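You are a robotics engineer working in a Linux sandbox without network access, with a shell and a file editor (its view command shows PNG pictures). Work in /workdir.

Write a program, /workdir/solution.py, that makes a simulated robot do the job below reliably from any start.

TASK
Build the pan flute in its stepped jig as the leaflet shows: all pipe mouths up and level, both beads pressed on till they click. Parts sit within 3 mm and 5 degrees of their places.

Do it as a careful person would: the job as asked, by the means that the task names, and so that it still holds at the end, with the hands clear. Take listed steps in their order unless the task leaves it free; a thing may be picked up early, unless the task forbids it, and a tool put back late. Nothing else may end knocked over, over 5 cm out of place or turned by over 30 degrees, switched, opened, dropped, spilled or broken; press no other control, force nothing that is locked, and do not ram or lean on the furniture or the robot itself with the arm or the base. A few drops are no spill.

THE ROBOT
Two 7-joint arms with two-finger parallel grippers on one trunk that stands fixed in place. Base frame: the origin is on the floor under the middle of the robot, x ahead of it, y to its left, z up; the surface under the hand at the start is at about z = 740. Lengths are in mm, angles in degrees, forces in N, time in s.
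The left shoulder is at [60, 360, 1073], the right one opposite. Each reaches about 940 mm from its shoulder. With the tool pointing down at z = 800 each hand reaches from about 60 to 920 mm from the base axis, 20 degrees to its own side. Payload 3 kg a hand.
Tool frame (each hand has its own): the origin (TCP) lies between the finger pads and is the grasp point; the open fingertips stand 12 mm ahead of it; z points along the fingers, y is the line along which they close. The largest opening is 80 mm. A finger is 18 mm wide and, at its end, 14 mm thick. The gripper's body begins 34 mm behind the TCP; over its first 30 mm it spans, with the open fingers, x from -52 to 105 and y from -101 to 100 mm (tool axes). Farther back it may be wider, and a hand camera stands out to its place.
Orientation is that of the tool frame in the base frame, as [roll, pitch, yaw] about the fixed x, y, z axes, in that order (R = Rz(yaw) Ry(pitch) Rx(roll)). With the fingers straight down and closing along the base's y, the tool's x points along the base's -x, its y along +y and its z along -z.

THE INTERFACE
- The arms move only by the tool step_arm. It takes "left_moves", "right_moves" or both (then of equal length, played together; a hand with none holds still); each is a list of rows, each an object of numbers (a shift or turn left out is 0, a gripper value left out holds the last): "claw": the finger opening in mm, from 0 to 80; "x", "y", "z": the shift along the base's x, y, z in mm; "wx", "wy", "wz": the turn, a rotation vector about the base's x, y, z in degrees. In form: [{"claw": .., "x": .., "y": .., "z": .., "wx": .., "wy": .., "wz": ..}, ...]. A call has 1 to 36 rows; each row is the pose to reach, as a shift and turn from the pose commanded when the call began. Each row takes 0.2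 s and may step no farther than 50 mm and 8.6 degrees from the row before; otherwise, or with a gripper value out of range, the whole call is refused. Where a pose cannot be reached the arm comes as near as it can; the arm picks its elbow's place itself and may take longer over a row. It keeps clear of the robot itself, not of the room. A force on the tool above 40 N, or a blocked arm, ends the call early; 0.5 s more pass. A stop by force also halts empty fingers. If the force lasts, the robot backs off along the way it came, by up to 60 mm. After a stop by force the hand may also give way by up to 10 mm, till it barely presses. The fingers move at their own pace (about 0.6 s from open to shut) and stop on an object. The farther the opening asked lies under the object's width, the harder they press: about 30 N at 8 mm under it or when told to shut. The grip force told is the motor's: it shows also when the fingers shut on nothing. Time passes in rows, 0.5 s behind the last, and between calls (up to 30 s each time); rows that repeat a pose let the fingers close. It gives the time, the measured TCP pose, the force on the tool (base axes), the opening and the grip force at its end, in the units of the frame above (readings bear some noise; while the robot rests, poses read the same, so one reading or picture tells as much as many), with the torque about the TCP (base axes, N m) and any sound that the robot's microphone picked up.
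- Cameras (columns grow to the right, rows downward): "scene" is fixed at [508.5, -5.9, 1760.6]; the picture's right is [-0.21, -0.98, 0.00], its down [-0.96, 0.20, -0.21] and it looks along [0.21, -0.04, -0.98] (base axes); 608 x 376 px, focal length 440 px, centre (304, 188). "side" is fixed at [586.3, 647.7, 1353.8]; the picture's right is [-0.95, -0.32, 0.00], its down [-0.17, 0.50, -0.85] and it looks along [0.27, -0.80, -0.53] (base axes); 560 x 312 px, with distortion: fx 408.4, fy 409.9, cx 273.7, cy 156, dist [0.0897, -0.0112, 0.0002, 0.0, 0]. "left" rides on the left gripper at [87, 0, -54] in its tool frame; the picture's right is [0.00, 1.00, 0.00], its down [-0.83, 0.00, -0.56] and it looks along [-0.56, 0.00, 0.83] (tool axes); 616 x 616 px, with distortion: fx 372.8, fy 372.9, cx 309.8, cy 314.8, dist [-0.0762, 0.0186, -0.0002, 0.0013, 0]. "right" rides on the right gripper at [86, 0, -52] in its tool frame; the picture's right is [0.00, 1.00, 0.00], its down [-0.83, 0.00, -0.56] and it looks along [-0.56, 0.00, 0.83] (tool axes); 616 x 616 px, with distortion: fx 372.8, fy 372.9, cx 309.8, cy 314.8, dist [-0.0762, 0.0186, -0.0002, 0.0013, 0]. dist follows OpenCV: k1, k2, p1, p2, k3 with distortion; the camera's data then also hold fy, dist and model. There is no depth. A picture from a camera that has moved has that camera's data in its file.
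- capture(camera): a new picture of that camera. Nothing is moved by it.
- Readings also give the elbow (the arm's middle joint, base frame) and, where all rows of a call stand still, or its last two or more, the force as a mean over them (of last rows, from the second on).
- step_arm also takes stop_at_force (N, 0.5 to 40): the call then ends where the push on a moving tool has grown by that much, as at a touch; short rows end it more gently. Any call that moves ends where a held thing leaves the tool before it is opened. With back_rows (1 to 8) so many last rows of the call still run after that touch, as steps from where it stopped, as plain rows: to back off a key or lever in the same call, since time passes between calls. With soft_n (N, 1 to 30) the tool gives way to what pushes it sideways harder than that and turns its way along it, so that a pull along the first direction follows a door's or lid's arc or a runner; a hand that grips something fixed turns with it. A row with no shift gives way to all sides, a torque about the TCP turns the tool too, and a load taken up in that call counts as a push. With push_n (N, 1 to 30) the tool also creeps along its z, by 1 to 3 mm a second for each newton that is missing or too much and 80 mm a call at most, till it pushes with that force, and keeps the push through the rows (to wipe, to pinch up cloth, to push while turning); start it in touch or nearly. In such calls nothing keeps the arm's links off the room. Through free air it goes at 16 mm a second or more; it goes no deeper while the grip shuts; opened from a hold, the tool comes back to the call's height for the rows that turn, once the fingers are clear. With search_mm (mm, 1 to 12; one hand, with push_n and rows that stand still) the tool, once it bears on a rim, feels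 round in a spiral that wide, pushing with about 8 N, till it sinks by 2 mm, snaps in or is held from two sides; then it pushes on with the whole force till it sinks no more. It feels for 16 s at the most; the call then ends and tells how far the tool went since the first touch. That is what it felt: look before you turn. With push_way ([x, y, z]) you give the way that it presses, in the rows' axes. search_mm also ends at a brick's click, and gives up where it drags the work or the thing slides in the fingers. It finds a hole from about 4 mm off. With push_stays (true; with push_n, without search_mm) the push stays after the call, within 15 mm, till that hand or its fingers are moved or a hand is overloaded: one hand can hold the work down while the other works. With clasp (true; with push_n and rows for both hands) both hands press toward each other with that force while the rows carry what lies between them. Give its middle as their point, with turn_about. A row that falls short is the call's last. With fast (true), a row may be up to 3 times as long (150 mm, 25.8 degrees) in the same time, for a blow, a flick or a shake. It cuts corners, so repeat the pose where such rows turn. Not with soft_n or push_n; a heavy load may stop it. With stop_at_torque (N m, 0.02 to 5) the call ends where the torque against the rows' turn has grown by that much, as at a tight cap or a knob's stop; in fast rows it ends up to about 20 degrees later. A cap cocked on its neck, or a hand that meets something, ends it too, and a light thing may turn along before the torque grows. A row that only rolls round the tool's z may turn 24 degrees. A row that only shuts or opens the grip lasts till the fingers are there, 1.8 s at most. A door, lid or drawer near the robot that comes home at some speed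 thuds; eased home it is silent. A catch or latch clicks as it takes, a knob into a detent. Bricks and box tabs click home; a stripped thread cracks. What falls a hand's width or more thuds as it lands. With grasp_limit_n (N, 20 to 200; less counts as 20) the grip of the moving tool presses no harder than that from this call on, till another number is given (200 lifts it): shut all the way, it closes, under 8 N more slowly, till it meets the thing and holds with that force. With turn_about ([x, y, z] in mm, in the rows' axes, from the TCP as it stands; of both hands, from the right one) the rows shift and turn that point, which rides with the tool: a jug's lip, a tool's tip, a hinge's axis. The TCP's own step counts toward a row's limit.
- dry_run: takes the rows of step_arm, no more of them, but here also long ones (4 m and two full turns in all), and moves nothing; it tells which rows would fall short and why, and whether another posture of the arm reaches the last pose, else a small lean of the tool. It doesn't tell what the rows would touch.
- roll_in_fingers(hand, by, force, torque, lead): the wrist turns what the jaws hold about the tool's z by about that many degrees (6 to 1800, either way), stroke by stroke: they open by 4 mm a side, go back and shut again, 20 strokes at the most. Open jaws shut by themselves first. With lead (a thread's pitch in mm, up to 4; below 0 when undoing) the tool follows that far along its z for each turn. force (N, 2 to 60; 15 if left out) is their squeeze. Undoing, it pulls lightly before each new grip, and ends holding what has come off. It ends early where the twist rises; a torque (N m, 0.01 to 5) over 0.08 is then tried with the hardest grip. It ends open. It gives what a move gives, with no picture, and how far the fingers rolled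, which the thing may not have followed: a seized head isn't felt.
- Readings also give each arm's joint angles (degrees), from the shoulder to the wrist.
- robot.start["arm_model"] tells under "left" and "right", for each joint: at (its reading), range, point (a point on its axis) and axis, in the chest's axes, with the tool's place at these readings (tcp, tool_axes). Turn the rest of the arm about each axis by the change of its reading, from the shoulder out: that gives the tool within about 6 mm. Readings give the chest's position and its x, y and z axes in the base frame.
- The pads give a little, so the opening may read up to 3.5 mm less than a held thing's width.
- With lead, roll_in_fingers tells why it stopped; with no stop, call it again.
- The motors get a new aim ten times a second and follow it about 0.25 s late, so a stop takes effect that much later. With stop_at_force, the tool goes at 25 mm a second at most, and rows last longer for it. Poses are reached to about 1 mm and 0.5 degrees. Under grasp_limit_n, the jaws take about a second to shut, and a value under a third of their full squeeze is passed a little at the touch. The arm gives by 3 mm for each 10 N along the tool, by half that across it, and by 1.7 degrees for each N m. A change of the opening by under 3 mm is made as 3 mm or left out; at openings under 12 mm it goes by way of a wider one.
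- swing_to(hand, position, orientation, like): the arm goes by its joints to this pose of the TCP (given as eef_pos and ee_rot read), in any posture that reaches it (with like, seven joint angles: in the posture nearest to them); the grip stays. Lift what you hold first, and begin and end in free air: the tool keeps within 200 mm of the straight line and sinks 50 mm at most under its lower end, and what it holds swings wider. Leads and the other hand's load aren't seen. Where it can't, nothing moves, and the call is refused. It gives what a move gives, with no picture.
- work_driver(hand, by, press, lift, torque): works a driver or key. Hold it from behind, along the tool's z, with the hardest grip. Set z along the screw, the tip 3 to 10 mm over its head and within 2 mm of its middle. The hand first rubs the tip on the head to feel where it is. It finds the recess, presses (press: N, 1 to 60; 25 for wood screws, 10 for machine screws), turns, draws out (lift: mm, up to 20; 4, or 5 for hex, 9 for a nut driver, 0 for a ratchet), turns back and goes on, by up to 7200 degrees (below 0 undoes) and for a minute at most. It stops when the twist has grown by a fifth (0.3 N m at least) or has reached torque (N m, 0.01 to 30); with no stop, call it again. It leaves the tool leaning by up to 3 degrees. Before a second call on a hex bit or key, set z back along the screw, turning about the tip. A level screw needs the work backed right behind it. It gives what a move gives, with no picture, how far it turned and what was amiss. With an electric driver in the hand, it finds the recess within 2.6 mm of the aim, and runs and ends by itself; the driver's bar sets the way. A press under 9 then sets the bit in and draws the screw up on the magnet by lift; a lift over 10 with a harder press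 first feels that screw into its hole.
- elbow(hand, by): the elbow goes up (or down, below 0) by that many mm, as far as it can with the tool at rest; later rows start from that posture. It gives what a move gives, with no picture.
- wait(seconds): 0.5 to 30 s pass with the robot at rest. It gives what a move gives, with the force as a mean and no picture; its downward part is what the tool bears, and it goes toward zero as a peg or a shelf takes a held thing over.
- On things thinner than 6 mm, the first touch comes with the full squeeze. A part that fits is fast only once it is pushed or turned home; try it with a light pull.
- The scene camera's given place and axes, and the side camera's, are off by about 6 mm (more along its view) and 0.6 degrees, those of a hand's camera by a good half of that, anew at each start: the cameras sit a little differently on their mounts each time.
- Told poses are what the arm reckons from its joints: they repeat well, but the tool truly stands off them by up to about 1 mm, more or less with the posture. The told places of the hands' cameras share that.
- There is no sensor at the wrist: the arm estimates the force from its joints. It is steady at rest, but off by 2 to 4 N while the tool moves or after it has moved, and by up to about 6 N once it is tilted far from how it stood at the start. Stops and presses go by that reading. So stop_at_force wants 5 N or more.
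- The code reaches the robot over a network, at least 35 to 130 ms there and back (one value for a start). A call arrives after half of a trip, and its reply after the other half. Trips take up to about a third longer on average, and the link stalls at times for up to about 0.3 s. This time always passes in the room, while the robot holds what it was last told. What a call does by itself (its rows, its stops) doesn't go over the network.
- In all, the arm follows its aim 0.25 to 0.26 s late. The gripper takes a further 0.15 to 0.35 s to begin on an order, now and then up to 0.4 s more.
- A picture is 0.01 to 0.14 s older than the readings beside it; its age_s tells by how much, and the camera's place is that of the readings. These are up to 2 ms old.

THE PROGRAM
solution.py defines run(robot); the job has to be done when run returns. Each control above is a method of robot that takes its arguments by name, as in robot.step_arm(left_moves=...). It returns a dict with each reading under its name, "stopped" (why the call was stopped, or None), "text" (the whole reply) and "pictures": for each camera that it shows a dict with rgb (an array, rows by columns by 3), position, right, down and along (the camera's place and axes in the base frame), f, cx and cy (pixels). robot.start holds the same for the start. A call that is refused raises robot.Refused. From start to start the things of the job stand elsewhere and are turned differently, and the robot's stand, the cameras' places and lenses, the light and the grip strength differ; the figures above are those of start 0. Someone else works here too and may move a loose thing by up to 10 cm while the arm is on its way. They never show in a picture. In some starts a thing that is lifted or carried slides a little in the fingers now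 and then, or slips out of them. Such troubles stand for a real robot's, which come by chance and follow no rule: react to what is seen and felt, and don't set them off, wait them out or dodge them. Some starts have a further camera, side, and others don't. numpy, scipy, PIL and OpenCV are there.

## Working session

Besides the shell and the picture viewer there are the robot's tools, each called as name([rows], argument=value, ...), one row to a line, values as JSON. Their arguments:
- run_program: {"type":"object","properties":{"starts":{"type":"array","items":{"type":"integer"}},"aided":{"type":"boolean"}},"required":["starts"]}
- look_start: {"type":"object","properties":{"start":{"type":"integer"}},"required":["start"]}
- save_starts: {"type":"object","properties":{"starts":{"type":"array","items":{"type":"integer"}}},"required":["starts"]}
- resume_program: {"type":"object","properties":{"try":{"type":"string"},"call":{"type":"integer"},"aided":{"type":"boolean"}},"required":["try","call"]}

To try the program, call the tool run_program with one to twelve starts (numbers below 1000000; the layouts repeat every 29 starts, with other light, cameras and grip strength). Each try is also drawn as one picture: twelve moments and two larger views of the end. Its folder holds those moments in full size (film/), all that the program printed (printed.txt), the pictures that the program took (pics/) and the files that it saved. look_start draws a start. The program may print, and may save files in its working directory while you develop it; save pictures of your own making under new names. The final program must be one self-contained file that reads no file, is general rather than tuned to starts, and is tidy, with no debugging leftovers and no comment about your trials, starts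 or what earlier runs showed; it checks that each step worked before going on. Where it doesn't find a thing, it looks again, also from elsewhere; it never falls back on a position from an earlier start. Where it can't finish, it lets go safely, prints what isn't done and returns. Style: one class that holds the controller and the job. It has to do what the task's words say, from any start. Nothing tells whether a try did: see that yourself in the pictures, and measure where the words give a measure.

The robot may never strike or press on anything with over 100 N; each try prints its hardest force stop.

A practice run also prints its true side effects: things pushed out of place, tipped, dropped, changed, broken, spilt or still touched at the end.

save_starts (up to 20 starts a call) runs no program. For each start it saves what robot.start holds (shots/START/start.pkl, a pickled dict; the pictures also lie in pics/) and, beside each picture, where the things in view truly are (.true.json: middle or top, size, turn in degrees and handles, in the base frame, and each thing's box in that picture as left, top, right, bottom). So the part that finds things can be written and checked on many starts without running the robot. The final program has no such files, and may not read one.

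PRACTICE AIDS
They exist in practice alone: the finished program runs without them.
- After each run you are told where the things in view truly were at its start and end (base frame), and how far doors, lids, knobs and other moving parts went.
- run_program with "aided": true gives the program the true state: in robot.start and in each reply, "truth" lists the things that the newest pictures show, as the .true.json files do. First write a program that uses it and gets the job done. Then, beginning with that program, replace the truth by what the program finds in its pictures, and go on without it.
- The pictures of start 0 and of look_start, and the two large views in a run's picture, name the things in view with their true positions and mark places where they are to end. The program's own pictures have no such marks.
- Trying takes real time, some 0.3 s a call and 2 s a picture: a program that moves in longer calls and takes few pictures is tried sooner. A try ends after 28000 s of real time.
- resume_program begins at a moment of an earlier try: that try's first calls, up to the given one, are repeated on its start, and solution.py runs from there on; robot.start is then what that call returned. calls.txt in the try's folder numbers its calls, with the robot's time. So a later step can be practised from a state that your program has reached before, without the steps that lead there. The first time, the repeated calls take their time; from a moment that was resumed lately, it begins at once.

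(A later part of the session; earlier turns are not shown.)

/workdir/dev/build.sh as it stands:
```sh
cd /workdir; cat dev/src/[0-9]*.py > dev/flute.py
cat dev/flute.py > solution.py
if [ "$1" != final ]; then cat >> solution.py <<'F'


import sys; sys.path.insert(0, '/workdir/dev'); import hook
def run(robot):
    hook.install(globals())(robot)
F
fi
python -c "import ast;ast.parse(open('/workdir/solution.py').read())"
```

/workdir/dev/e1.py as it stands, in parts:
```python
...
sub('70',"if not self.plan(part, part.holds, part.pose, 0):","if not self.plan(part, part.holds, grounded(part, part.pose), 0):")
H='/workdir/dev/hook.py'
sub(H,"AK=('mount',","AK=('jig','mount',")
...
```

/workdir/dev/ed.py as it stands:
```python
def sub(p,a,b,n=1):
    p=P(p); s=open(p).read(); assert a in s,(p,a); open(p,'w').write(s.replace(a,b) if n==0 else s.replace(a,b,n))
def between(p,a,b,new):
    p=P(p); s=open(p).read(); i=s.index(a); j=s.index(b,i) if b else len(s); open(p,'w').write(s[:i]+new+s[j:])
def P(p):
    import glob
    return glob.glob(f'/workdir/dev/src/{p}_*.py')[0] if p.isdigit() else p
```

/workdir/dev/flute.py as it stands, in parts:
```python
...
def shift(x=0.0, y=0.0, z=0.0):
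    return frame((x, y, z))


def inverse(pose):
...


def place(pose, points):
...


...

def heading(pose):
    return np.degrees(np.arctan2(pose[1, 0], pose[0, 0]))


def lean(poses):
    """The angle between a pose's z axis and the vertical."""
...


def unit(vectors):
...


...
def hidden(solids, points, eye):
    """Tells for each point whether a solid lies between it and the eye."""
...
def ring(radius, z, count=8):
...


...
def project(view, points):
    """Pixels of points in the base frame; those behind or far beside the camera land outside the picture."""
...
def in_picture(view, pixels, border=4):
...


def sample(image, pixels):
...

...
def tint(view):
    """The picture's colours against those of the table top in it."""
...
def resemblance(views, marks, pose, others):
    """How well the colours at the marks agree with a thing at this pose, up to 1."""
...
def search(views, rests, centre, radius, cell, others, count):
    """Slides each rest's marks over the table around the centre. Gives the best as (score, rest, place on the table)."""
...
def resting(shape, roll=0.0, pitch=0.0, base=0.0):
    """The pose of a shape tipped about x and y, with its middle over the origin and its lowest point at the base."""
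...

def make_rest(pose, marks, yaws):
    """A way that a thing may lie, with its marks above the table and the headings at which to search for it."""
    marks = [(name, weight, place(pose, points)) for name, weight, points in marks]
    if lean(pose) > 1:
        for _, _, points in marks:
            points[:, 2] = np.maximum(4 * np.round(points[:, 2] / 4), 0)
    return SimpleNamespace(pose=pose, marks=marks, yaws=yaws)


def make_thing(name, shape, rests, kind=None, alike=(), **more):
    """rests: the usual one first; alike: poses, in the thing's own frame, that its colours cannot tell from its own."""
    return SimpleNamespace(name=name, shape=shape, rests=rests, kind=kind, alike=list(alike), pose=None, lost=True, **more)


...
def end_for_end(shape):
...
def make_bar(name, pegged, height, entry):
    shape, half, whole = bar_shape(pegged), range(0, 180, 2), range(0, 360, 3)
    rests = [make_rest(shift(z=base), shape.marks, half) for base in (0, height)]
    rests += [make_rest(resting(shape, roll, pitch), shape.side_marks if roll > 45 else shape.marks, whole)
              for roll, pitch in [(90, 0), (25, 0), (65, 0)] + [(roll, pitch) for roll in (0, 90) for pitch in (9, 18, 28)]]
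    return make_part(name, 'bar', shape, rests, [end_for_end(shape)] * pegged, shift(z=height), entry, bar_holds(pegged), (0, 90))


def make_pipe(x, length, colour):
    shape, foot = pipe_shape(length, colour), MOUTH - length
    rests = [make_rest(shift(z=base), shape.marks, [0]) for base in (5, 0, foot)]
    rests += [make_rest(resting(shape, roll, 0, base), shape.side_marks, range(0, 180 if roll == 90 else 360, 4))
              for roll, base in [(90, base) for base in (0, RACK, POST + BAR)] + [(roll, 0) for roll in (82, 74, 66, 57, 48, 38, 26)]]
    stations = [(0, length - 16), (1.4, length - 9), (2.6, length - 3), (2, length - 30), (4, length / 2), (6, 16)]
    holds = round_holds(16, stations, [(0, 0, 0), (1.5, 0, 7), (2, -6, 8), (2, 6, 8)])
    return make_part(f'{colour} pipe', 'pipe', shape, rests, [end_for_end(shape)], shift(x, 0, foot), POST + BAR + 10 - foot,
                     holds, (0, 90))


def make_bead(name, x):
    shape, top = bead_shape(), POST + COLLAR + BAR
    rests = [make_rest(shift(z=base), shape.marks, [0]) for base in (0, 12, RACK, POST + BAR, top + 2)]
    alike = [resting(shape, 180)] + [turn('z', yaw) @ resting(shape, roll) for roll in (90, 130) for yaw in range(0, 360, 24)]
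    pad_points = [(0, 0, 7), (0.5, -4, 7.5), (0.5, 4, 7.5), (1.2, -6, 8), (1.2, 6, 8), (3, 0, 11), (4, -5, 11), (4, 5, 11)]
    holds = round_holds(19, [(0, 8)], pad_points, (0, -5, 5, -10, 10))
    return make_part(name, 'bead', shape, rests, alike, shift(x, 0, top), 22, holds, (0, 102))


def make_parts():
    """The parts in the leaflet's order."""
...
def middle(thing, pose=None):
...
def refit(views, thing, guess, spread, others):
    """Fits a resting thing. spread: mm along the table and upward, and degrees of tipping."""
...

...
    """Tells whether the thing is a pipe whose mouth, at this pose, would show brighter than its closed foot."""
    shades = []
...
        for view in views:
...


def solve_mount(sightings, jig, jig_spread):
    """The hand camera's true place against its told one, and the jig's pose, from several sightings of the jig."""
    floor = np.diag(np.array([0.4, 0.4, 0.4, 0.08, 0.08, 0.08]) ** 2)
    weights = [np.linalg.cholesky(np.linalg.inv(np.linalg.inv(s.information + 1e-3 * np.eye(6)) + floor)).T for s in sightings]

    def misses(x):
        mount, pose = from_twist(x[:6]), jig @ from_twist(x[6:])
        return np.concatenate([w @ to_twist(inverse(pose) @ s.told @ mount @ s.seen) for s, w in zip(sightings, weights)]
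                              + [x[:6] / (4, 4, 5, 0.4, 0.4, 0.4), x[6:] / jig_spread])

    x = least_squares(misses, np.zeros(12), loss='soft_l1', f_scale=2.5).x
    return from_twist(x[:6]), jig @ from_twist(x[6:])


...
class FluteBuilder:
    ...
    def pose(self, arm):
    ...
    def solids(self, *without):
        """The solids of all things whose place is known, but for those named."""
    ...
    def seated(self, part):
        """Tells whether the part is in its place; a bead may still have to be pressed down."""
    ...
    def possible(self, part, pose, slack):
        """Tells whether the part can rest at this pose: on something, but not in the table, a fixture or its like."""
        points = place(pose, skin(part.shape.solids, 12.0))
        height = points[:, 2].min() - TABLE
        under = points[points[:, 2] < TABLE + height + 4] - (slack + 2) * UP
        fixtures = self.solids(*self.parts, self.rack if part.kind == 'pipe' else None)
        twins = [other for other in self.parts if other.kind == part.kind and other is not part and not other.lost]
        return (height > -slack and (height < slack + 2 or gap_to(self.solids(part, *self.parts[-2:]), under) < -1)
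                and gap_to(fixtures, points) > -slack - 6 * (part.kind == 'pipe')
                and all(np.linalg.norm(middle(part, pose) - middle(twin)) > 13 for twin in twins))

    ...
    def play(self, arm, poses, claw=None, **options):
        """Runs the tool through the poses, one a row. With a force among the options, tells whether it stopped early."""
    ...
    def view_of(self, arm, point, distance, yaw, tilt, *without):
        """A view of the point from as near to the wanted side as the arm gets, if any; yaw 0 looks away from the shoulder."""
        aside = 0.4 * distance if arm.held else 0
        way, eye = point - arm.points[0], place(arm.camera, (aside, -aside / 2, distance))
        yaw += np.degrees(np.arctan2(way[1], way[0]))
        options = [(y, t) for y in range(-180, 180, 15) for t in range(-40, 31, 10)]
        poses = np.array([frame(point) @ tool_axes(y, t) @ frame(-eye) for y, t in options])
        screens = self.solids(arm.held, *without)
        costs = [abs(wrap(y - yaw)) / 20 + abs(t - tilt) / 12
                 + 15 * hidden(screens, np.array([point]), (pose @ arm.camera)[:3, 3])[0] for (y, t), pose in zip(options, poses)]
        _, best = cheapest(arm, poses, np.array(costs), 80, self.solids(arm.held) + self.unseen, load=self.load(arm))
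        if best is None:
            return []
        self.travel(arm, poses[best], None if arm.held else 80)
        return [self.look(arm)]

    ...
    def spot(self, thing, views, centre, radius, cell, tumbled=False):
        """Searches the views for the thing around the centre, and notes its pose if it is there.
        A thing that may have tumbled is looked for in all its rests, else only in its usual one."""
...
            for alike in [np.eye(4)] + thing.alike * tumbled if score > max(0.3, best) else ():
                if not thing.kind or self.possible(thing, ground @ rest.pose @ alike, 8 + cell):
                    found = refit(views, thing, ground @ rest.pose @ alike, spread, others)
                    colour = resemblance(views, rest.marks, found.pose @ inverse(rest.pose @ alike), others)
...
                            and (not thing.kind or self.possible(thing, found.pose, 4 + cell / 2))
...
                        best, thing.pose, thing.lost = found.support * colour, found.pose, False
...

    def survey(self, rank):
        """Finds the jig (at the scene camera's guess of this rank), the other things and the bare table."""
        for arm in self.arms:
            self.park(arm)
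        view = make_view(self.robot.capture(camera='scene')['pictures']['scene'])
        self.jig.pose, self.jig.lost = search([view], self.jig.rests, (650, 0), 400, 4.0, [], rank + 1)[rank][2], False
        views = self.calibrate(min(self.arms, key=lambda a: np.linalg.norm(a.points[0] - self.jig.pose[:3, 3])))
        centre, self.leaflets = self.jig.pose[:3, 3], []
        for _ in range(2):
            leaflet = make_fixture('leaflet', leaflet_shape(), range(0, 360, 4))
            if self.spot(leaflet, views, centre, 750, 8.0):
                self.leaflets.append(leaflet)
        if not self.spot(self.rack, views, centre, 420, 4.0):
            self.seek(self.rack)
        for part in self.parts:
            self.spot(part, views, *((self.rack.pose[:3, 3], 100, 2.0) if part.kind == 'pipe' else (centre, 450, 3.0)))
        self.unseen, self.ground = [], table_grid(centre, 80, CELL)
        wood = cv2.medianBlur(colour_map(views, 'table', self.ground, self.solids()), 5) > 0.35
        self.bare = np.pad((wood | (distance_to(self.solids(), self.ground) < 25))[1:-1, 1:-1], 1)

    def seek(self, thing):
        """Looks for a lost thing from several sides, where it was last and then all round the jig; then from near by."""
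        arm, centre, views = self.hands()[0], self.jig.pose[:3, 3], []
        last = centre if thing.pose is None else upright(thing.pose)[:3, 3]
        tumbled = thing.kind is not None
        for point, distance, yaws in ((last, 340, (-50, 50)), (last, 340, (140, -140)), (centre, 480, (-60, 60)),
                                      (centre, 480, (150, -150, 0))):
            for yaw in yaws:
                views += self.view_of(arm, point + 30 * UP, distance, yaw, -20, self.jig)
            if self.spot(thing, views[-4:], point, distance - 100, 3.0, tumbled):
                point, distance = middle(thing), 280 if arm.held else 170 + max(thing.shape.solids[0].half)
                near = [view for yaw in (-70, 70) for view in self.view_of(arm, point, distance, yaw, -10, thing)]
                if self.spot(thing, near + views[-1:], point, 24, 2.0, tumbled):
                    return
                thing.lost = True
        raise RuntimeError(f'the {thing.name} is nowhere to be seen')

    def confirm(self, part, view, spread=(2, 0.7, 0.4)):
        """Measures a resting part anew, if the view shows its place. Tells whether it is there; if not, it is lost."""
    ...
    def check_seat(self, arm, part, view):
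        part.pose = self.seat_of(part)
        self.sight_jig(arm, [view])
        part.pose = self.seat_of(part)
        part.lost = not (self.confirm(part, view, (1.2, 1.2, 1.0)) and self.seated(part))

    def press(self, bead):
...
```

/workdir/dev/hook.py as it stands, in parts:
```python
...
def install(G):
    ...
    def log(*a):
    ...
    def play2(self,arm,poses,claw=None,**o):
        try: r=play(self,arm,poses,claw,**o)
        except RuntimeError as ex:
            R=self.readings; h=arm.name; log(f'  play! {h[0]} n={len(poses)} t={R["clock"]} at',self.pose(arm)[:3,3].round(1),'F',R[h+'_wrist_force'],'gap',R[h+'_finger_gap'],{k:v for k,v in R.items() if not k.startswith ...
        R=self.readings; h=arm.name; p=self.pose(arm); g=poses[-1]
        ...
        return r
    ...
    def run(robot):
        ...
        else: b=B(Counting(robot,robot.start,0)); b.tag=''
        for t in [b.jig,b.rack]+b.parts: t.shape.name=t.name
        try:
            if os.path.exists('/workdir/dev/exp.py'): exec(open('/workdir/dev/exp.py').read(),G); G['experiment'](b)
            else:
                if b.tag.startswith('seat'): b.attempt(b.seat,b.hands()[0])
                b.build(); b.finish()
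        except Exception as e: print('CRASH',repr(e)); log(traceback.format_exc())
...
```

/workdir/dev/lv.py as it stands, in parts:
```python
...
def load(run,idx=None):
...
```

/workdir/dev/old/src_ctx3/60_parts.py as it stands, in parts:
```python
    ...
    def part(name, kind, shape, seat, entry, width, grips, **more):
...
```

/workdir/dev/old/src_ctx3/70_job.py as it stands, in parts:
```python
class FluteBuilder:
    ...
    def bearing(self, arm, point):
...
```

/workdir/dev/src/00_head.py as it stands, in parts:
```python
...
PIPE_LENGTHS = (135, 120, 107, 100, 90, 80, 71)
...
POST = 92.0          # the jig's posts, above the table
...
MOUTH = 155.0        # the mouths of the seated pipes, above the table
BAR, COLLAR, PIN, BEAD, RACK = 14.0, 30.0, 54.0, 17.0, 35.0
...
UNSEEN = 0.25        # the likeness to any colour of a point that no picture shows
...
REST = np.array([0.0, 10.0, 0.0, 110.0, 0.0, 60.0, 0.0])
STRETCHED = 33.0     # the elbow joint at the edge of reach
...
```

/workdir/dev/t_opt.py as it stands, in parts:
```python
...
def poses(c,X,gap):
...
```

```bash
cd /workdir; python - <<'E'
import sys; sys.path.insert(0,'dev')
from ed import *
sub('60',"""def solve_mount(""","""def wrong_way_round(views, thing, pose, others):
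    \"\"\"Tells whether the thing is a pipe whose mouth, at this pose, would show brighter than its closed foot.\"\"\"
    shades = []
    for end in (pose, pose @ end_for_end(thing.shape)) if thing.kind == 'pipe' else ():
        points, values = place(end, ring(2, 2 * thing.shape.middle[2])), []
        for view in views:
            eye, pixels = view.pose[:3, 3], project(view, points)
            if (unit(eye - points[0]) @ end[:3, 2] > 0.42 and in_picture(view, pixels).all()
                    and not hidden(others + view.solids, points, eye).any()):
                values.append(sample(tint(view), pixels[None])[0, :, 0].min())
        shades.append(np.mean(values) if values else DUSK + 0.8 * abs(pose[2, 2]))
    return bool(shades) and shades[0] > shades[1]


def solve_mount(""")
sub('00',"""REST = np""","""DUSK = -1.45         # the brightness that parts a lying pipe's mouth from its foot
REST = np""")
between('70',"        others, best = self.solids(thing), 0.0\n","    def survey(","""        others, least = self.solids(thing), 0.2 if thing.kind == 'pipe' else 0.3
        spread, rests = ((cell, 2.5, 3), thing.rests) if tumbled else ((cell, 0.4, 0.1), thing.rests[:1])
        best = least
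        for score, rest, ground in search(views, rests, centre, radius, cell, others, 8) if views else ():
            for alike in [np.eye(4)] + thing.alike * tumbled if score > max(0.3, best) else ():
                if not thing.kind or self.possible(thing, ground @ rest.pose @ alike, 8 + cell):
                    found = refit(views, thing, ground @ rest.pose @ alike, spread, others)
                    colour = resemblance(views, rest.marks, found.pose @ inverse(rest.pose @ alike), others)
                    if (found.count >= 20 and found.support > 0.45 and colour > 1.4 * least and found.support * colour > best
                            and (not thing.kind or self.possible(thing, found.pose, 4 + cell / 2))
                            and not wrong_way_round(views, thing, found.pose, others)):
                        best, thing.pose, thing.lost = found.support * colour, found.pose, False
        return best > least

""")
E
sh dev/build.sh
export OMP_NUM_THREADS=1 OPENBLAS_NUM_THREADS=1
python dev/t_drop.py 021_start205 021_start209 021_start210 > /tmp/o1 2>&1 & python dev/t_drop.py 021_start216 021_start223 021_start201 > /tmp/o2 2>&1; wait; cat /tmp/o1 /tmp/o2 | grep pipe | sed 's/\.0//g'
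```

```text
205 yellow pipe [26, 27] found [602.  -3. 752.] lean 94 err 4  | true [([600, -3, 748], 90)] 4.2s
205 purple pipe [34, 35] found [733.  10. 748.] lean 91 err 1.9  | true [([732, 8, 748], 90)] 3.1s
209 red pipe [20, 21] found [763. 108. 807.] lean 0 err 1.4  | true [([763, 107, 808], 0)] 3.2s
209 orange pipe [25, 26] found [660.  96. 799.] lean 0 err 0.9  | true [([661, 96, 800], 0)] 3.2s
209 yellow pipe [30, 31] found [740.  13. 805.] lean 0 err 1.5  | true [([740, 13, 806], 0)] 2.4s
209 blue pipe [38, 39] found [674.  79. 782.] lean 1 err 2.4  | true [([674, 78, 780], 0)] 2.2s
209 purple pipe [43, 44] found [885. 118. 747.] lean 89 err 0.6  | true [([885, 118, 748], 90)] 2.2s
210 red pipe [15, 16] found [630.  -3. 820.] lean 0 err 0.6  | true [([630, -3, 820], 0)] 2.5s
210 orange pipe [20, 21] found [514. 177. 750.] lean 91 err 2  | true [([513, 178, 748], 90)] 3s
210 yellow pipe [25, 26] found [615. -83. 750.] lean 92 err 2.3  | true [([616, -83, 748], 90)] 2.9s
210 green pipe [30, 31] NONE  | true [([720, 109, 826], 0)] 2.6s
216 red pipe [15, 16] found [850.  10. 806.] lean 0 err 1.6  | true [([850, 10, 808], 0)] 3.5s
216 orange pipe [20, 21] found [923.  26. 748.] lean 90 err 0.6  | true [([923, 26, 748], 90)] 3.6s
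216 green pipe [26, 27] found [789.  15. 748.] lean 92 err 0.9  | true [([788, 15, 748], 90)] 3.2s
216 teal pipe [31, 32] found [687. -84. 749.] lean 89 err 1.2  | true [([687, -84, 748], 90)] 3.2s
216 blue pipe [36, 37] found [712. -85. 749.] lean 90 err 1  | true [([712, -85, 748], 90)] 3.2s
216 purple pipe [41, 42] found [770.  43. 784.] lean 88 err 0.5  | true [([770, 43, 784], 90)] 2.5s
223 red pipe [20, 21] found [848.  36. 748.] lean 90 err 1.8  | true [([849, 37, 748], 90)] 2.7s
223 orange pipe [25, 26] found [684. 100. 800.] lean 1 err 1.3  | true [([685, 101, 800], 1)] 2.4s
223 yellow pipe [30, 31] found [662. -38. 746.] lean 88 err 2.7  | true [([664, -38, 748], 90)] 2.5s
223 green pipe [35, 36] found [667. 133. 752.] lean 93 err 6.5 BAD | true [([670, 137, 748], 90)] 2.5s
223 teal pipe [40, 41] found [ 651. -102.  748.] lean 92 err 1.4  | true [([652, -102, 748], 90)] 2.5s
223 blue pipe [45, 46] found [687.  94. 763.] lean 115 err 6.2 BAD | true [([689, 95, 757], 75)] 2.5s
223 purple pipe [50, 51] found [646. 128. 763.] lean 118 err 6.9 BAD | true [([648, 130, 757], 105)] 2.4s
201 red pipe [110, 111] found [ 637. -187.  754.] lean 98 err 6 BAD | true [([637, -187, 748], 90)] 2.8s
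201 orange pipe [115, 116] NONE  | true [([738, -137, 812], 0)] 2.6s
201 yellow pipe [120, 121] found [ 670. -192.  752.] lean 88 err 4.3  | true [([669, -190, 748], 90)] 2.7s
201 green pipe [125, 126] found [691. -55. 791.] lean 0 err 0.8  | true [([691, -55, 790], 0)] 2.2s
201 teal pipe [130, 131] found [ 724. -205.  775.] lean 129 err 6.5 BAD | true [([725, -205, 768], 78)] 2.7s
201 blue pipe [135, 136] found [ 857. -115.  747.] lean 90 err 1.6  | true [([857, -114, 748], 90)] 2.6s
201 purple pipe [140, 141] found [759. -49. 776.] lean 2 err 0.6  | true [([759, -48, 776], 0)] 2s
```

```bash
cd /workdir; python - <<'E'
import sys; sys.path.insert(0,'dev')
from ed import *
between('60',"def make_rest(","def make_thing(",'''def make_rest(pose, marks, yaws, loose=False):
    """A way that a thing may lie, with its marks above the table and the headings at which to search for it.
    A loose rest also stands for the heights and slopes near its own."""
    marks = [(name, weight, place(pose, points)) for name, weight, points in marks]
    if lean(pose) > 1:
        for _, _, points in marks:
            points[:, 2] = np.maximum(4 * np.round(points[:, 2] / 4), 0)
    return SimpleNamespace(pose=pose, marks=marks, yaws=yaws, loose=loose)


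''')
sub('60',"""shape.side_marks if roll > 45 else shape.marks, whole)
""","""shape.side_marks if roll > 45 else shape.marks, whole, roll + pitch != 90)
""")
between('60',"    rests = [make_rest(shift(z=base), shape.marks, [0]) for base in (5, 0, foot)]","    stations =","""    rests = [make_rest(shift(z=base), shape.marks, [0]) for base in (5, 0, 12, *(MOUTH - np.array(PIPE_LENGTHS)))]
    rests += [make_rest(resting(shape, 90, 0, base), shape.side_marks, range(0, 180, 4)) for base in (0, 12, RACK, POST + BAR)]
    rests += [make_rest(resting(shape, roll), shape.side_marks, range(0, 360, 4), True) for roll in (82, 74, 66, 57, 48, 38, 26)]
""")
sub('60',"shape.marks, [0]) for base in (0, 12, RACK, POST + BAR, top + 2)]","shape.marks, [0], True) for base in (0, 12, RACK, POST + BAR, top + 2)]")
between('70',"        others, least = self.solids(thing), 0.2 if","    def survey(","""        others, least = self.solids(thing), 0.2 if thing.kind == 'pipe' else 0.3
        places = search(views, thing.rests if tumbled else thing.rests[:1], centre, radius, cell, others, 24) if views else []
        places = [(score, rest, ground @ rest.pose) for score, rest, ground in places
                  if self.possible(thing, ground @ rest.pose, 8 + cell)]
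        best = least
        for score, rest, guess in places[:8]:
            spread = (cell, 0.4, 0.1) if not tumbled else (cell, 2.5, 3) if rest.loose else (cell, 0.7, 0.6)
            for alike in [np.eye(4)] + thing.alike * tumbled if score > max(0.3, best) else ():
                found = refit(views, thing, guess @ alike, spread, others)
                colour = resemblance(views, rest.marks, found.pose @ inverse(rest.pose @ alike), others)
                merit = found.support * colour - 0.01 * spread[2]
                if (found.count >= 20 and found.support > 0.45 and colour > 1.4 * least and merit > best
                        and self.possible(thing, found.pose, 4 + cell / 2) and not wrong_way_round(views, thing, found.pose, others)):
                    best, thing.pose, thing.lost = merit, found.pose, False
        return best > least

""")
sub('70',"""        \"\"\"Tells whether the part can rest at this pose: on something, but not in the table, a fixture or its like.\"\"\"
""","""        \"\"\"Tells whether the part can rest at this pose: on something, but not in the table, a fixture or its like.\"\"\"
        if not part.kind:
            return True
""")
E
sh dev/build.sh
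export OMP_NUM_THREADS=1 OPENBLAS_NUM_THREADS=1
python dev/t_drop.py 021_start205 021_start209 021_start210 > /tmp/o1 2>&1 & python dev/t_drop.py 021_start216 021_start223 021_start201 > /tmp/o2 2>&1; wait; cat /tmp/o1 /tmp/o2 | sed 's/\.0//g' | cut -c1-150
```

```text
205 yellow pipe [26, 27] found [602.  -3. 752.] lean 94 err 4  | true [([600, -3, 748], 90)] 4.9s
205 purple pipe [34, 35] found [733.  10. 748.] lean 90 err 2.1  | true [([732, 8, 748], 90)] 4.6s
205 first bead [39, 40] found [726. -27. 762.] lean 90 err 1.5  | true [([658, -77, 749], 0), ([726, -28, 761], 90)] 1.3s
205 second bead [44, 45] found [726. -29. 761.] lean 94 err 1.5  | true [([168, -80, 55], 90), ([726, -28, 761], 90)] 2.1s
205 upper bar [49, 50] found [ 900. -206.  748.] lean 0 err 1.7  | true [([900, -204, 747], 0)] 3.9s
209 red pipe [20, 21] found [763. 108. 807.] lean 0 err 1.5  | true [([763, 107, 808], 0)] 4.1s
209 orange pipe [25, 26] found [660.  96. 800.] lean 0 err 0.8  | true [([661, 96, 800], 0)] 4.2s
209 yellow pipe [30, 31] found [740.  13. 805.] lean 0 err 1.3  | true [([740, 13, 806], 0)] 4.5s
209 blue pipe [38, 39] found [674.  79. 780.] lean 1 err 1.1  | true [([674, 78, 780], 0)] 4.7s
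209 purple pipe [43, 44] found [885. 118. 748.] lean 90 err 0.3  | true [([885, 118, 748], 90)] 4.7s
209 second bead [49, 50] NONE  | true [([72, -82, 14], 90), ([652, 30, 749], 0)] 3.7s
209 upper bar [54, 55] found [ 702. -240.  748.] lean 0 err 0.7  | true [([702, -240, 747], 180)] 4.1s
210 red pipe [15, 16] found [630.  -2. 820.] lean 0 err 0.6  | true [([630, -3, 820], 0)] 4.8s
210 orange pipe [20, 21] found [514. 177. 749.] lean 90 err 1.2  | true [([513, 178, 748], 90)] 5.3s
210 yellow pipe [25, 26] found [616. -83. 749.] lean 91 err 1.4  | true [([616, -83, 748], 90)] 5.3s
210 green pipe [30, 31] found [721. 109. 827.] lean 0 err 0.9  | true [([720, 109, 826], 0)] 4.8s
210 second bead [38, 39] found [381. 192. 753.] lean 130 err 3.3  | true [([379, 193, 750], 129), ([657, -91, 749], 0)] 2.3s
210 upper bar [48, 49] found [475. -45. 746.] lean 0 err 1.1  | true [([476, -45, 747], 0)] 4.6s
216 red pipe [15, 16] found [850.  10. 807.] lean 0 err 1.5  | true [([850, 10, 808], 0)] 5s
216 orange pipe [20, 21] found [923.  26. 748.] lean 90 err 0.6  | true [([923, 26, 748], 90)] 5.3s
216 green pipe [26, 27] found [789.  14. 748.] lean 90 err 0.9  | true [([788, 15, 748], 90)] 5s
216 teal pipe [31, 32] found [687. -84. 748.] lean 90 err 0.7  | true [([687, -84, 748], 90)] 4.9s
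216 blue pipe [36, 37] found [712. -85. 748.] lean 90 err 0.5  | true [([712, -85, 748], 90)] 4.8s
216 purple pipe [41, 42] found [771.  43. 784.] lean 90 err 0.7  | true [([770, 43, 784], 90)] 4.2s
216 first bead [46, 47] found [734. -30. 749.] lean 1 err 0.3  | true [([734, -30, 749], 0), ([604, -372, 749], 0)] 2.3s
216 second bead [51, 52] found [ 697. -306.  752.] lean 3 err 2.9  | true [([734, -30, 749], 0), ([696, -306, 749], 0)] 2.3s
216 upper bar [56, 57] found [ 937. -213.  748.] lean 1 err 1.3  | true [([937, -212, 747], 0)] 4.1s
223 red pipe [20, 21] found [848.  36. 748.] lean 90 err 1.7  | true [([849, 37, 748], 90)] 5s
223 orange pipe [25, 26] found [684. 100. 800.] lean 1 err 1.3  | true [([685, 101, 800], 1)] 4.9s
223 yellow pipe [30, 31] found [662. -38. 747.] lean 89 err 2.1  | true [([664, -38, 748], 90)] 4.7s
223 green pipe [35, 36] found [670. 139. 760.] lean 90 err 12 BAD | true [([670, 137, 748], 90)] 4.9s
223 teal pipe [40, 41] found [ 651. -102.  748.] lean 90 err 1.2  | true [([652, -102, 748], 90)] 5.3s
223 blue pipe [45, 46] found [687.  94. 763.] lean 115 err 6.2 BAD | true [([689, 95, 757], 75)] 5s
223 purple pipe [50, 51] found [646. 128. 763.] lean 118 err 6.9 BAD | true [([648, 130, 757], 105)] 4.9s
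223 upper bar [57, 58] found [603. -89. 758.] lean 8 err 1.5  | true [([603, -90, 759], 172)] 4.5s
201 red pipe [110, 111] found [ 637. -187.  754.] lean 98 err 6 BAD | true [([637, -187, 748], 90)] 4.9s
201 orange pipe [115, 116] found [ 739. -138.  807.] lean 0 err 5.3 BAD | true [([738, -137, 812], 0)] 4.2s
201 yellow pipe [120, 121] found [ 669. -190.  748.] lean 90 err 0.4  | true [([669, -190, 748], 90)] 4.7s
201 green pipe [125, 126] found [691. -55. 790.] lean 0 err 0.7  | true [([691, -55, 790], 0)] 4.2s
201 teal pipe [130, 131] found [ 724. -205.  775.] lean 129 err 6.5 BAD | true [([725, -205, 768], 78)] 4.6s
201 blue pipe [135, 136] found [ 857. -115.  748.] lean 90 err 1.2  | true [([857, -114, 748], 90)] 4.4s
201 purple pipe [140, 141] found [759. -49. 776.] lean 1 err 0.7  | true [([759, -48, 776], 0)] 4.2s
201 first bead [145, 146] found [ 710. -101.  749.] lean 3 err 0.6  | true [([852, -161, 749], 0), ([710, -101, 749], 0)] 3.2s
201 upper bar [151, 152] found [ 688. -254.  753.] lean 3 err 0.7  | true [([688, -254, 753], 170)] 4.3s
```

```bash
cd /workdir; python - <<'E'
import sys; sys.path.insert(0,'dev')
from ed import *
sub('10',"""def heading(pose):
    return np.degrees(np.arctan2(pose[1, 0], pose[0, 0]))
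""","""def bearing(way):
    return np.degrees(np.arctan2(way[1], way[0]))


def heading(pose):
    return bearing(pose[:3, 0])
""")
sub('70',"""        way, eye = point - arm.points[0], place(arm.camera, (aside, -aside / 2, distance))
        yaw += np.degrees(np.arctan2(way[1], way[0]))
""","""        yaw, eye = yaw + bearing(point - arm.points[0]), place(arm.camera, (aside, -aside / 2, distance))
""")
sub('70',"""                near = [view for yaw in (-70, 70) for view in self.view_of(arm, point, distance, yaw, -10, thing)]
""","""                along = bearing(thing.pose[:3, 2]) - bearing(point - arm.points[0])
                lying = thing.kind == 'pipe' and abs(thing.pose[2, 2]) < 0.7
                sides = ((along + 25, 10), (along + 205, 10)) if lying else ((-70, -10), (70, -10))
                near = [view for yaw, tilt in sides for view in self.view_of(arm, point, distance, yaw, tilt, thing)]
""")
sub('70',"""        part.lost = not (self.confirm(part, view, (1.2, 1.2, 1.0)) and self.seated(part))
""","""        part.lost = (not self.confirm(part, view, (1.2, 1.2, 1.0)) or not self.seated(part)
                     or wrong_way_round([view], part, part.pose, self.solids(part)))
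""")
sub('dev/hook.py',"""        try: r=play(self,arm,poses,claw,**o)
""","""        try:
            F=G.get('FAULTS',{}); f=arm.held and F.get(arm.held.name)
            if f and not o and claw is None and len(poses)>1:
                f[0]-=1
                if f[0]<0:
                    del F[arm.held.name]; k=max(1,int(len(poses)*f[1])); play(self,arm,poses[:k]); poses=poses[k-1:]
                    for c in (arm.width+5,0): self.robot.step_arm(**{arm.name+'_moves':[dict(claw=float(c))]*3})
                    print('DROPPED',arm.held.name,'at',self.pose(arm)[:3,3].round(),'t',self.readings['clock']); log('DROPPED',arm.held.name)
            r=play(self,arm,poses,claw,**o)
""")
sub('dev/hook.py',"""        for t in [b.jig,b.rack]+b.parts: t.shape.name=t.name
""","""        for t in [b.jig,b.rack]+b.parts: t.shape.name=t.name
        if os.path.exists('/workdir/dev/faults.txt'):
            rng=np.random.default_rng(int(abs(b.readings['left_eef_pos'][0])*10+abs(b.readings['right_eef_pos'][1])*1000))
            names=[p.name for p in b.parts]; pick=list(rng.choice(names[1:8],2,replace=False))+[rng.choice([names[0],names[8],names[9],names[10]])]
            G['FAULTS']={n:[int(rng.random()<.6),rng.uniform(.3,.9)] for n in pick}
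""")
E
sh dev/build.sh
cat > /tmp/a.py <<'E'
import sys; sys.path.insert(0,'/workdir/dev')
from lv import *
P={p.name:p for p in make_parts()}
for run in ('018_start104','018_start27','016_start9','020_start19','020_start22'):
    D,V=load(run); n=bad=0; inv=0
    for v in V:
        for name,pose,sup,px,ok in v.d.get('fits',[]):
            if 'pipe' in name and sup>.55 and not v.d['held']:
                n+=1; w=wrong_way_round([v],P[name],pose,[]); bad+=w; inv+=wrong_way_round([v],P[name],pose@end_for_end(P[name].shape),[])
                if w: print(run,v.id,name)
    print(run,n,'false alarms',bad,'flipped caught',inv)
E
python /tmp/a.py; touch dev/faults.txt
```

```text
018_start104 55 false alarms 0 flipped caught 47
018_start27 56 false alarms 0 flipped caught 47
016_start9 54 false alarms 0 flipped caught 48
020_start19 56 false alarms 0 flipped caught 45
020_start22 3 yellow pipe
020_start22 56 false alarms 1 flipped caught 44
```

run_program(starts=[233,236,240,252], aided=true)

```text
start 233: the program ran to its end; ended at 565 s after 309 calls; force stops 0; side effects: none; picture: runs/022_start233/film.png
truly, at the start (base frame, mm): pegged flute bar middle [672.0, -205.0, 767.0], turned 0.0 degrees; upper flute bar middle [770.0, -269.0, 747.0], turned -177.0 degrees; flute pipe middle [785.0, 148.0, 812.0], turned -90.0 degrees; flute pipe middle [635.0, 148.0, 805.0], turned -90.0 degrees; flute pipe middle [760.0, 192.0, 798.0], turned -90.0 degrees; flute pipe middle [660.0, 192.0, 795.0], turned -90.0 degrees; flute pipe middle [735.0, 148.0, 790.0], turned -90.0 degrees; flute pipe middle [685.0, 148.0, 785.0], turned -90.0 degrees; flute pipe middle [710.0, 192.0, 780.0], turned -90.0 degrees; locking bead middle [671.0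, -92.0, 749.0], turned 146.0 degrees; locking bead middle [624.0, -51.0, 749.0], turned 125.0 degrees; teal gift box left front ear middle [613.0, 386.0, 741.0], turned to -0.0 degrees (shut 90.0, open 0.0); teal gift box inner wall middle [715.0, 329.0, 741.0], turned to -0.0 degrees (shut 90.0, open 0.0); teal gift box wall top middle [715.0, 357.0, 741.0], turned to -0.0 degrees (shut 90.0, open 0.0); teal gift box front wall middle [715.0, 386.0, 741.0], turned to -0.0 degrees (shut 90.0, open 0.0); teal gift box left side middle [613.0, 483.0, 741.0], turned to -0.0 degrees (shut 90.0, open 0.0)
truly, at the end (base frame, mm): pegged flute bar middle [765.0, -35.0, 859.0], turned -90.0 degrees; upper flute bar middle [765.0, -36.0, 869.0], turned -90.0 degrees; flute pipe middle [765.0, 28.0, 827.0], turned -121.0 degrees; flute pipe middle [765.0, 7.0, 835.0], turned -120.0 degrees; flute pipe middle [765.0, -14.0, 842.0], turned -120.0 degrees; flute pipe middle [765.0, -35.0, 845.0], turned -8.0 degrees; flute pipe middle [765.0, -56.0, 850.0], turned -91.0 degrees; flute pipe middle [764.0, -77.0, 855.0], turned 133.0 degrees; flute pipe middle [765.0, -99.0, 860.0], turned -31.0 degrees; locking bead middle [765.0, -125.0, 885.0], turned -164.0 degrees; locking bead middle [766.0, 55.0, 885.0], turned 133.0 degrees
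truly, parts that move: teal gift box left front ear turns from 90 (shut) to 0 (open) degrees: -0 at the start, -0 to -0 on the way, -0 at the end; teal gift box inner wall turns from 90 (shut) to 0 (open) degrees: -0 at the start, -0 to -0 on the way, -0 at the end; teal gift box wall top turns from 90 (shut) to 0 (open) degrees: -0 at the start, -0 to -0 on the way, -0 at the end; teal gift box front wall turns from 90 (shut) to 0 (open) degrees: -0 at the start, -0 to -0 on the way, -0 at the end; teal gift box left side turns from 90 (shut) to 0 (open) degrees: -0 at the start, -0 to -0 on the way, -0 at the end; teal gift box right front ear turns from 90 (shut) to 0 (open) degrees: -0 at the start, -0 to -0 on the way, -0 at the end
DROPPED green pipe at [660. 193. 852.] t 175.1
TROUBLE t=187 n=111 green pipe : the green pipe is not in the fingers as it was
empty_hand t=187..218 left
seek t=218..237 green pipe
DROPPED blue pipe at [ 703.  101. 1017.] t 327.5
TROUBLE t=334 n=177 blue pipe : the blue pipe slipped out of the fingers
seek t=336..360 blue pipe
DROPPED second bead at [624. -50. 800.] t 507.6
TROUBLE t=512 n=280 second bead : the second bead slipped out of the fingers
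seek t=513..532 second bead
The pan flute is built.
real 883 clock 564.8 clicks 2 leaflets 2

start 236: the program ran to its end; ended at 763 s after 366 calls; force stops 0; side effects: flute bead0 on the floor; picture: runs/022_start236/film.png
truly, at the start (base frame, mm): pegged flute bar middle [359.0, -63.0, 767.0], turned -93.0 degrees; upper flute bar middle [271.0, -44.0, 747.0], turned -91.0 degrees; flute pipe middle [698.0, -85.0, 812.0], turned -180.0 degrees; flute pipe middle [698.0, 65.0, 805.0], turned 180.0 degrees; flute pipe middle [742.0, -60.0, 798.0], turned 180.0 degrees; flute pipe middle [742.0, 40.0, 795.0], turned 180.0 degrees; flute pipe middle [698.0, -35.0, 790.0], turned 180.0 degrees; flute pipe middle [698.0, 15.0, 785.0], turned 180.0 degrees; flute pipe middle [742.0, -10.0, 780.0], turned 180.0 degrees; locking bead middle [390.0, 86.0, 749.0], turned -65.0 degrees; locking bead middle [595.0, 80.0, 749.0], turned -51.0 degrees; leaflet middle [495.0, -327.0, 873.0], turned 172.0 degrees
truly, at the end (base frame, mm): pegged flute bar middle [516.0, -65.0, 859.0], turned -180.0 degrees; upper flute bar middle [515.0, -65.0, 869.0], turned -180.0 degrees; flute pipe middle [780.0, -221.0, 808.0], turned -164.0 degrees; flute pipe middle [557.0, -65.0, 835.0], turned 112.0 degrees; flute pipe middle [537.0, -65.0, 842.0], turned 120.0 degrees; flute pipe middle [515.0, -64.0, 845.0], turned 110.0 degrees; flute pipe middle [495.0, -64.0, 850.0], turned 110.0 degrees; flute pipe middle [473.0, -65.0, 855.0], turned 111.0 degrees; flute pipe middle [452.0, -65.0, 859.0], turned -78.0 degrees; locking bead middle [1063.0, 545.0, 9.0], turned -93.0 degrees; locking bead middle [606.0, -65.0, 885.0], turned -115.0 degrees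; leaflet middle [495.0, -327.0, 873.0], turned 172.0 degrees
truly, parts that move: teal gift box inner wall turns from 90 (shut) to 0 (open) degrees: -0 at the start, -0 to -0 on the way, -0 at the end; teal gift box wall top turns from 90 (shut) to 0 (open) degrees: -0 at the start, -0 to -0 on the way, -0 at the end; teal gift box left front ear turns from 90 (shut) to 0 (open) degrees: -0 at the start, -0 to -0 on the way, -0 at the end; teal gift box front wall turns from 90 (shut) to 0 (open) degrees: -0 at the start, -0 to -0 on the way, -0 at the end; teal gift box right front ear turns from 90 (shut) to 0 (open) degrees: -0 at the start, -0 to -0 on the way, -0 at the end
move_aside t=25..66 pegged bar
DROPPED teal pipe at [700. -35. 864.] t 206.1
TROUBLE t=210 n=128 teal pipe : the teal pipe slipped out of the fingers
seek t=212..234 teal pipe
TROUBLE t=247 n=145 teal pipe : no clear way for the hand
empty_hand t=249..283 right
seek t=283..305 teal pipe
DROPPED purple pipe at [744. -10. 811.] t 368.5
DROPPED first bead at [416.  99. 945.] t 426.7
TROUBLE t=433 n=249 first bead : the first bead slipped out of the fingers
TROUBLE t=494 n=270 first bead : the first bead is nowhere to be seen
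TROUBLE t=553 n=288 first bead : the first bead is nowhere to be seen
TROUBLE t=614 n=308 first bead : the first bead is nowhere to be seen
TROUBLE t=677 n=328 first bead : the first bead is nowhere to be seen
TROUBLE t=730 n=346 first bead : the first bead is nowhere to be seen
Not in place: first bead (the first bead is nowhere to be seen).
real 1077 clock 763.0 clicks 1 leaflets 2

start 240: the program ran to its end; ended at 613 s after 271 calls; force stops 0; side effects: none; picture: runs/022_start240/film.png
truly, at the start (base frame, mm): pegged flute bar middle [847.0, -71.0, 767.0], turned 103.0 degrees; upper flute bar middle [714.0, -293.0, 747.0], turned -42.0 degrees; flute pipe middle [785.0, 98.0, 812.0], turned -90.0 degrees; flute pipe middle [635.0, 98.0, 805.0], turned -90.0 degrees; flute pipe middle [760.0, 142.0, 798.0], turned -90.0 degrees; flute pipe middle [660.0, 142.0, 795.0], turned -90.0 degrees; flute pipe middle [735.0, 98.0, 790.0], turned -90.0 degrees; flute pipe middle [685.0, 98.0, 785.0], turned -90.0 degrees; flute pipe middle [710.0, 142.0, 780.0], turned -90.0 degrees; locking bead middle [688.0, -149.0, 749.0], turned 124.0 degrees; locking bead middle [602.0, -143.0, 749.0], turned 112.0 degrees; teal gift box left front ear middle [613.0, 336.0, 741.0], turned to -0.0 degrees (shut 90.0, open 0.0); teal gift box inner wall middle [715.0, 278.0, 741.0], turned to -0.0 degrees (shut 90.0, open 0.0); teal gift box wall top middle [715.0, 307.0, 741.0], turned to -0.0 degrees (shut 90.0, open 0.0); teal gift box front wall middle [715.0, 336.0, 741.0], turned to -0.0 degrees (shut 90.0, open 0.0); teal gift box left side middle [613.0, 433.0, 741.0], turned to -0.0 degrees (shut 90.0, open 0.0)
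truly, at the end (base frame, mm): pegged flute bar middle [765.0, -86.0, 859.0], turned 90.0 degrees; upper flute bar middle [714.0, -293.0, 747.0], turned -42.0 degrees; flute pipe middle [765.0, -22.0, 828.0], turned -56.0 degrees; flute pipe middle [765.0, -43.0, 835.0], turned -101.0 degrees; flute pipe middle [765.0, -64.0, 842.0], turned -13.0 degrees; flute pipe middle [568.0, 95.0, 790.0], turned -99.0 degrees; flute pipe middle [765.0, -106.0, 850.0], turned 11.0 degrees; flute pipe middle [765.0, -127.0, 855.0], turned -88.0 degrees; flute pipe middle [682.0, 68.0, 748.0], turned -90.0 degrees; locking bead middle [688.0, -149.0, 749.0], turned 124.0 degrees; locking bead middle [602.0, -143.0, 749.0], turned 112.0 degrees
truly, parts that move: teal gift box left front ear turns from 90 (shut) to 0 (open) degrees: -0 at the start, -0 to -0 on the way, -0 at the end; teal gift box inner wall turns from 90 (shut) to 0 (open) degrees: -0 at the start, -0 to -0 on the way, -0 at the end; teal gift box wall top turns from 90 (shut) to 0 (open) degrees: -0 at the start, -0 to -0 on the way, -0 at the end; teal gift box front wall turns from 90 (shut) to 0 (open) degrees: -0 at the start, -0 to -0 on the way, -0 at the end; teal gift box left side turns from 90 (shut) to 0 (open) degrees: -0 at the start, -0 to -0 on the way, -0 at the end; teal gift box right front ear turns from 90 (shut) to 0 (open) degrees: -0 at the start, -0 to -0 on the way, -0 at the end
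DROPPED pegged bar at [ 573. -116.  892.] t 59.0
TROUBLE t=64 n=25 pegged bar : the pegged bar slipped out of the fingers
seek t=65..89 pegged bar
DROPPED red pipe at [ 792.   68. 1019.] t 128.7
TROUBLE t=134 n=64 red pipe : the red pipe slipped out of the fingers
seek t=134..155 red pipe
DROPPED purple pipe at [ 763.   17. 1004.] t 345.8
TROUBLE t=352 n=193 purple pipe : the purple pipe slipped out of the fingers
seek t=354..395 purple pipe
TROUBLE t=395 n=206 purple pipe : no hand can take the purple pipe from where it lies
seek t=403..424 purple pipe
TROUBLE t=424 n=215 purple pipe : no hand can take the purple pipe from where it lies
seek t=432..460 purple pipe
TROUBLE t=460 n=224 purple pipe : no hand can take the purple pipe from where it lies
seek t=468..519 purple pipe
TROUBLE t=534 n=253 purple pipe : the purple pipe is not in the fingers as it was
empty_hand t=536..576 right
seek t=576..601 purple pipe
TROUBLE t=601 n=269 purple pipe : no hand can take the purple pipe from where it lies
Not in place: purple pipe, upper bar, first bead, second bead (no hand can take the purple pipe from where it lies).
real 948 clock 613.0 clicks 0 leaflets 2

start 252: the program ran to its end; ended at 322 s after 124 calls; force stops 0; side effects: none; picture: runs/022_start252/film.png
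truly, at the start (base frame, mm): pegged flute bar middle [654.0, -268.0, 767.0], turned -2.0 degrees; upper flute bar middle [701.0, -169.0, 747.0], turned 3.0 degrees; flute pipe middle [785.0, 198.0, 812.0], turned -90.0 degrees; flute pipe middle [635.0, 198.0, 805.0], turned -90.0 degrees; flute pipe middle [760.0, 242.0, 798.0], turned -90.0 degrees; flute pipe middle [660.0, 242.0, 795.0], turned -90.0 degrees; flute pipe middle [735.0, 198.0, 790.0], turned -90.0 degrees; flute pipe middle [685.0, 198.0, 785.0], turned -90.0 degrees; flute pipe middle [710.0, 242.0, 780.0], turned -90.0 degrees; locking bead middle [664.0, 120.0, 749.0], turned 74.0 degrees; locking bead middle [632.0, -8.0, 749.0], turned 120.0 degrees; teal gift box left front ear middle [613.0, 436.0, 741.0], turned to -0.0 degrees (shut 90.0, open 0.0); teal gift box inner wall middle [715.0, 378.0, 741.0], turned to -0.0 degrees (shut 90.0, open 0.0); teal gift box wall top middle [715.0, 407.0, 741.0], turned to -0.0 degrees (shut 90.0, open 0.0); teal gift box front wall middle [715.0, 436.0, 741.0], turned to -0.0 degrees (shut 90.0, open 0.0); teal gift box left side middle [613.0, 533.0, 741.0], turned to -0.0 degrees (shut 90.0, open 0.0)
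truly, at the end (base frame, mm): pegged flute bar middle [765.0, 15.0, 859.0], turned 90.0 degrees; upper flute bar middle [701.0, -169.0, 747.0], turned 3.0 degrees; flute pipe middle [765.0, 79.0, 827.0], turned -98.0 degrees; flute pipe middle [652.0, 43.0, 748.0], turned -171.0 degrees; flute pipe middle [760.0, 242.0, 798.0], turned -90.0 degrees; flute pipe middle [660.0, 242.0, 795.0], turned -90.0 degrees; flute pipe middle [735.0, 198.0, 790.0], turned -90.0 degrees; flute pipe middle [685.0, 198.0, 785.0], turned -90.0 degrees; flute pipe middle [710.0, 242.0, 780.0], turned -90.0 degrees; locking bead middle [664.0, 120.0, 749.0], turned 74.0 degrees; locking bead middle [632.0, -8.0, 749.0], turned 120.0 degrees
truly, parts that move: teal gift box left front ear turns from 90 (shut) to 0 (open) degrees: -0 at the start, -0 to -0 on the way, -0 at the end; teal gift box inner wall turns from 90 (shut) to 0 (open) degrees: -0 at the start, -0 to -0 on the way, -0 at the end; teal gift box wall top turns from 90 (shut) to 0 (open) degrees: -0 at the start, -0 to -0 on the way, -0 at the end; teal gift box front wall turns from 90 (shut) to 0 (open) degrees: -0 at the start, -0 to -0 on the way, -0 at the end; teal gift box left side turns from 90 (shut) to 0 (open) degrees: -0 at the start, -0 to -0 on the way, -0 at the end; teal gift box right front ear turns from 90 (shut) to 0 (open) degrees: -0 at the start, -0 to -0 on the way, -0 at the end
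TROUBLE t=114 n=57 red pipe : the red pipe slipped out of the fingers
seek t=115..135 red pipe
DROPPED orange pipe at [660. 173. 967.] t 151.8
TROUBLE t=157 n=78 orange pipe : the orange pipe slipped out of the fingers
seek t=157..178 orange pipe
TROUBLE t=178 n=86 orange pipe : no hand can take the orange pipe from where it lies
seek t=185..212 orange pipe
TROUBLE t=212 n=95 orange pipe : no hand can take the orange pipe from where it lies
seek t=220..245 orange pipe
TROUBLE t=245 n=104 orange pipe : no hand can take the orange pipe from where it lies
seek t=252..277 orange pipe
TROUBLE t=277 n=113 orange pipe : no hand can take the orange pipe from where it lies
seek t=285..307 orange pipe
TROUBLE t=307 n=122 orange pipe : no hand can take the orange pipe from where it lies
Not in place: orange pipe, yellow pipe, green pipe, teal pipe, blue pipe, purple pipe, upper bar, first bead, second bead (no hand can take the orange pipe from where it lies).
real 430 clock 321.9 clicks 0 leaflets 2
```

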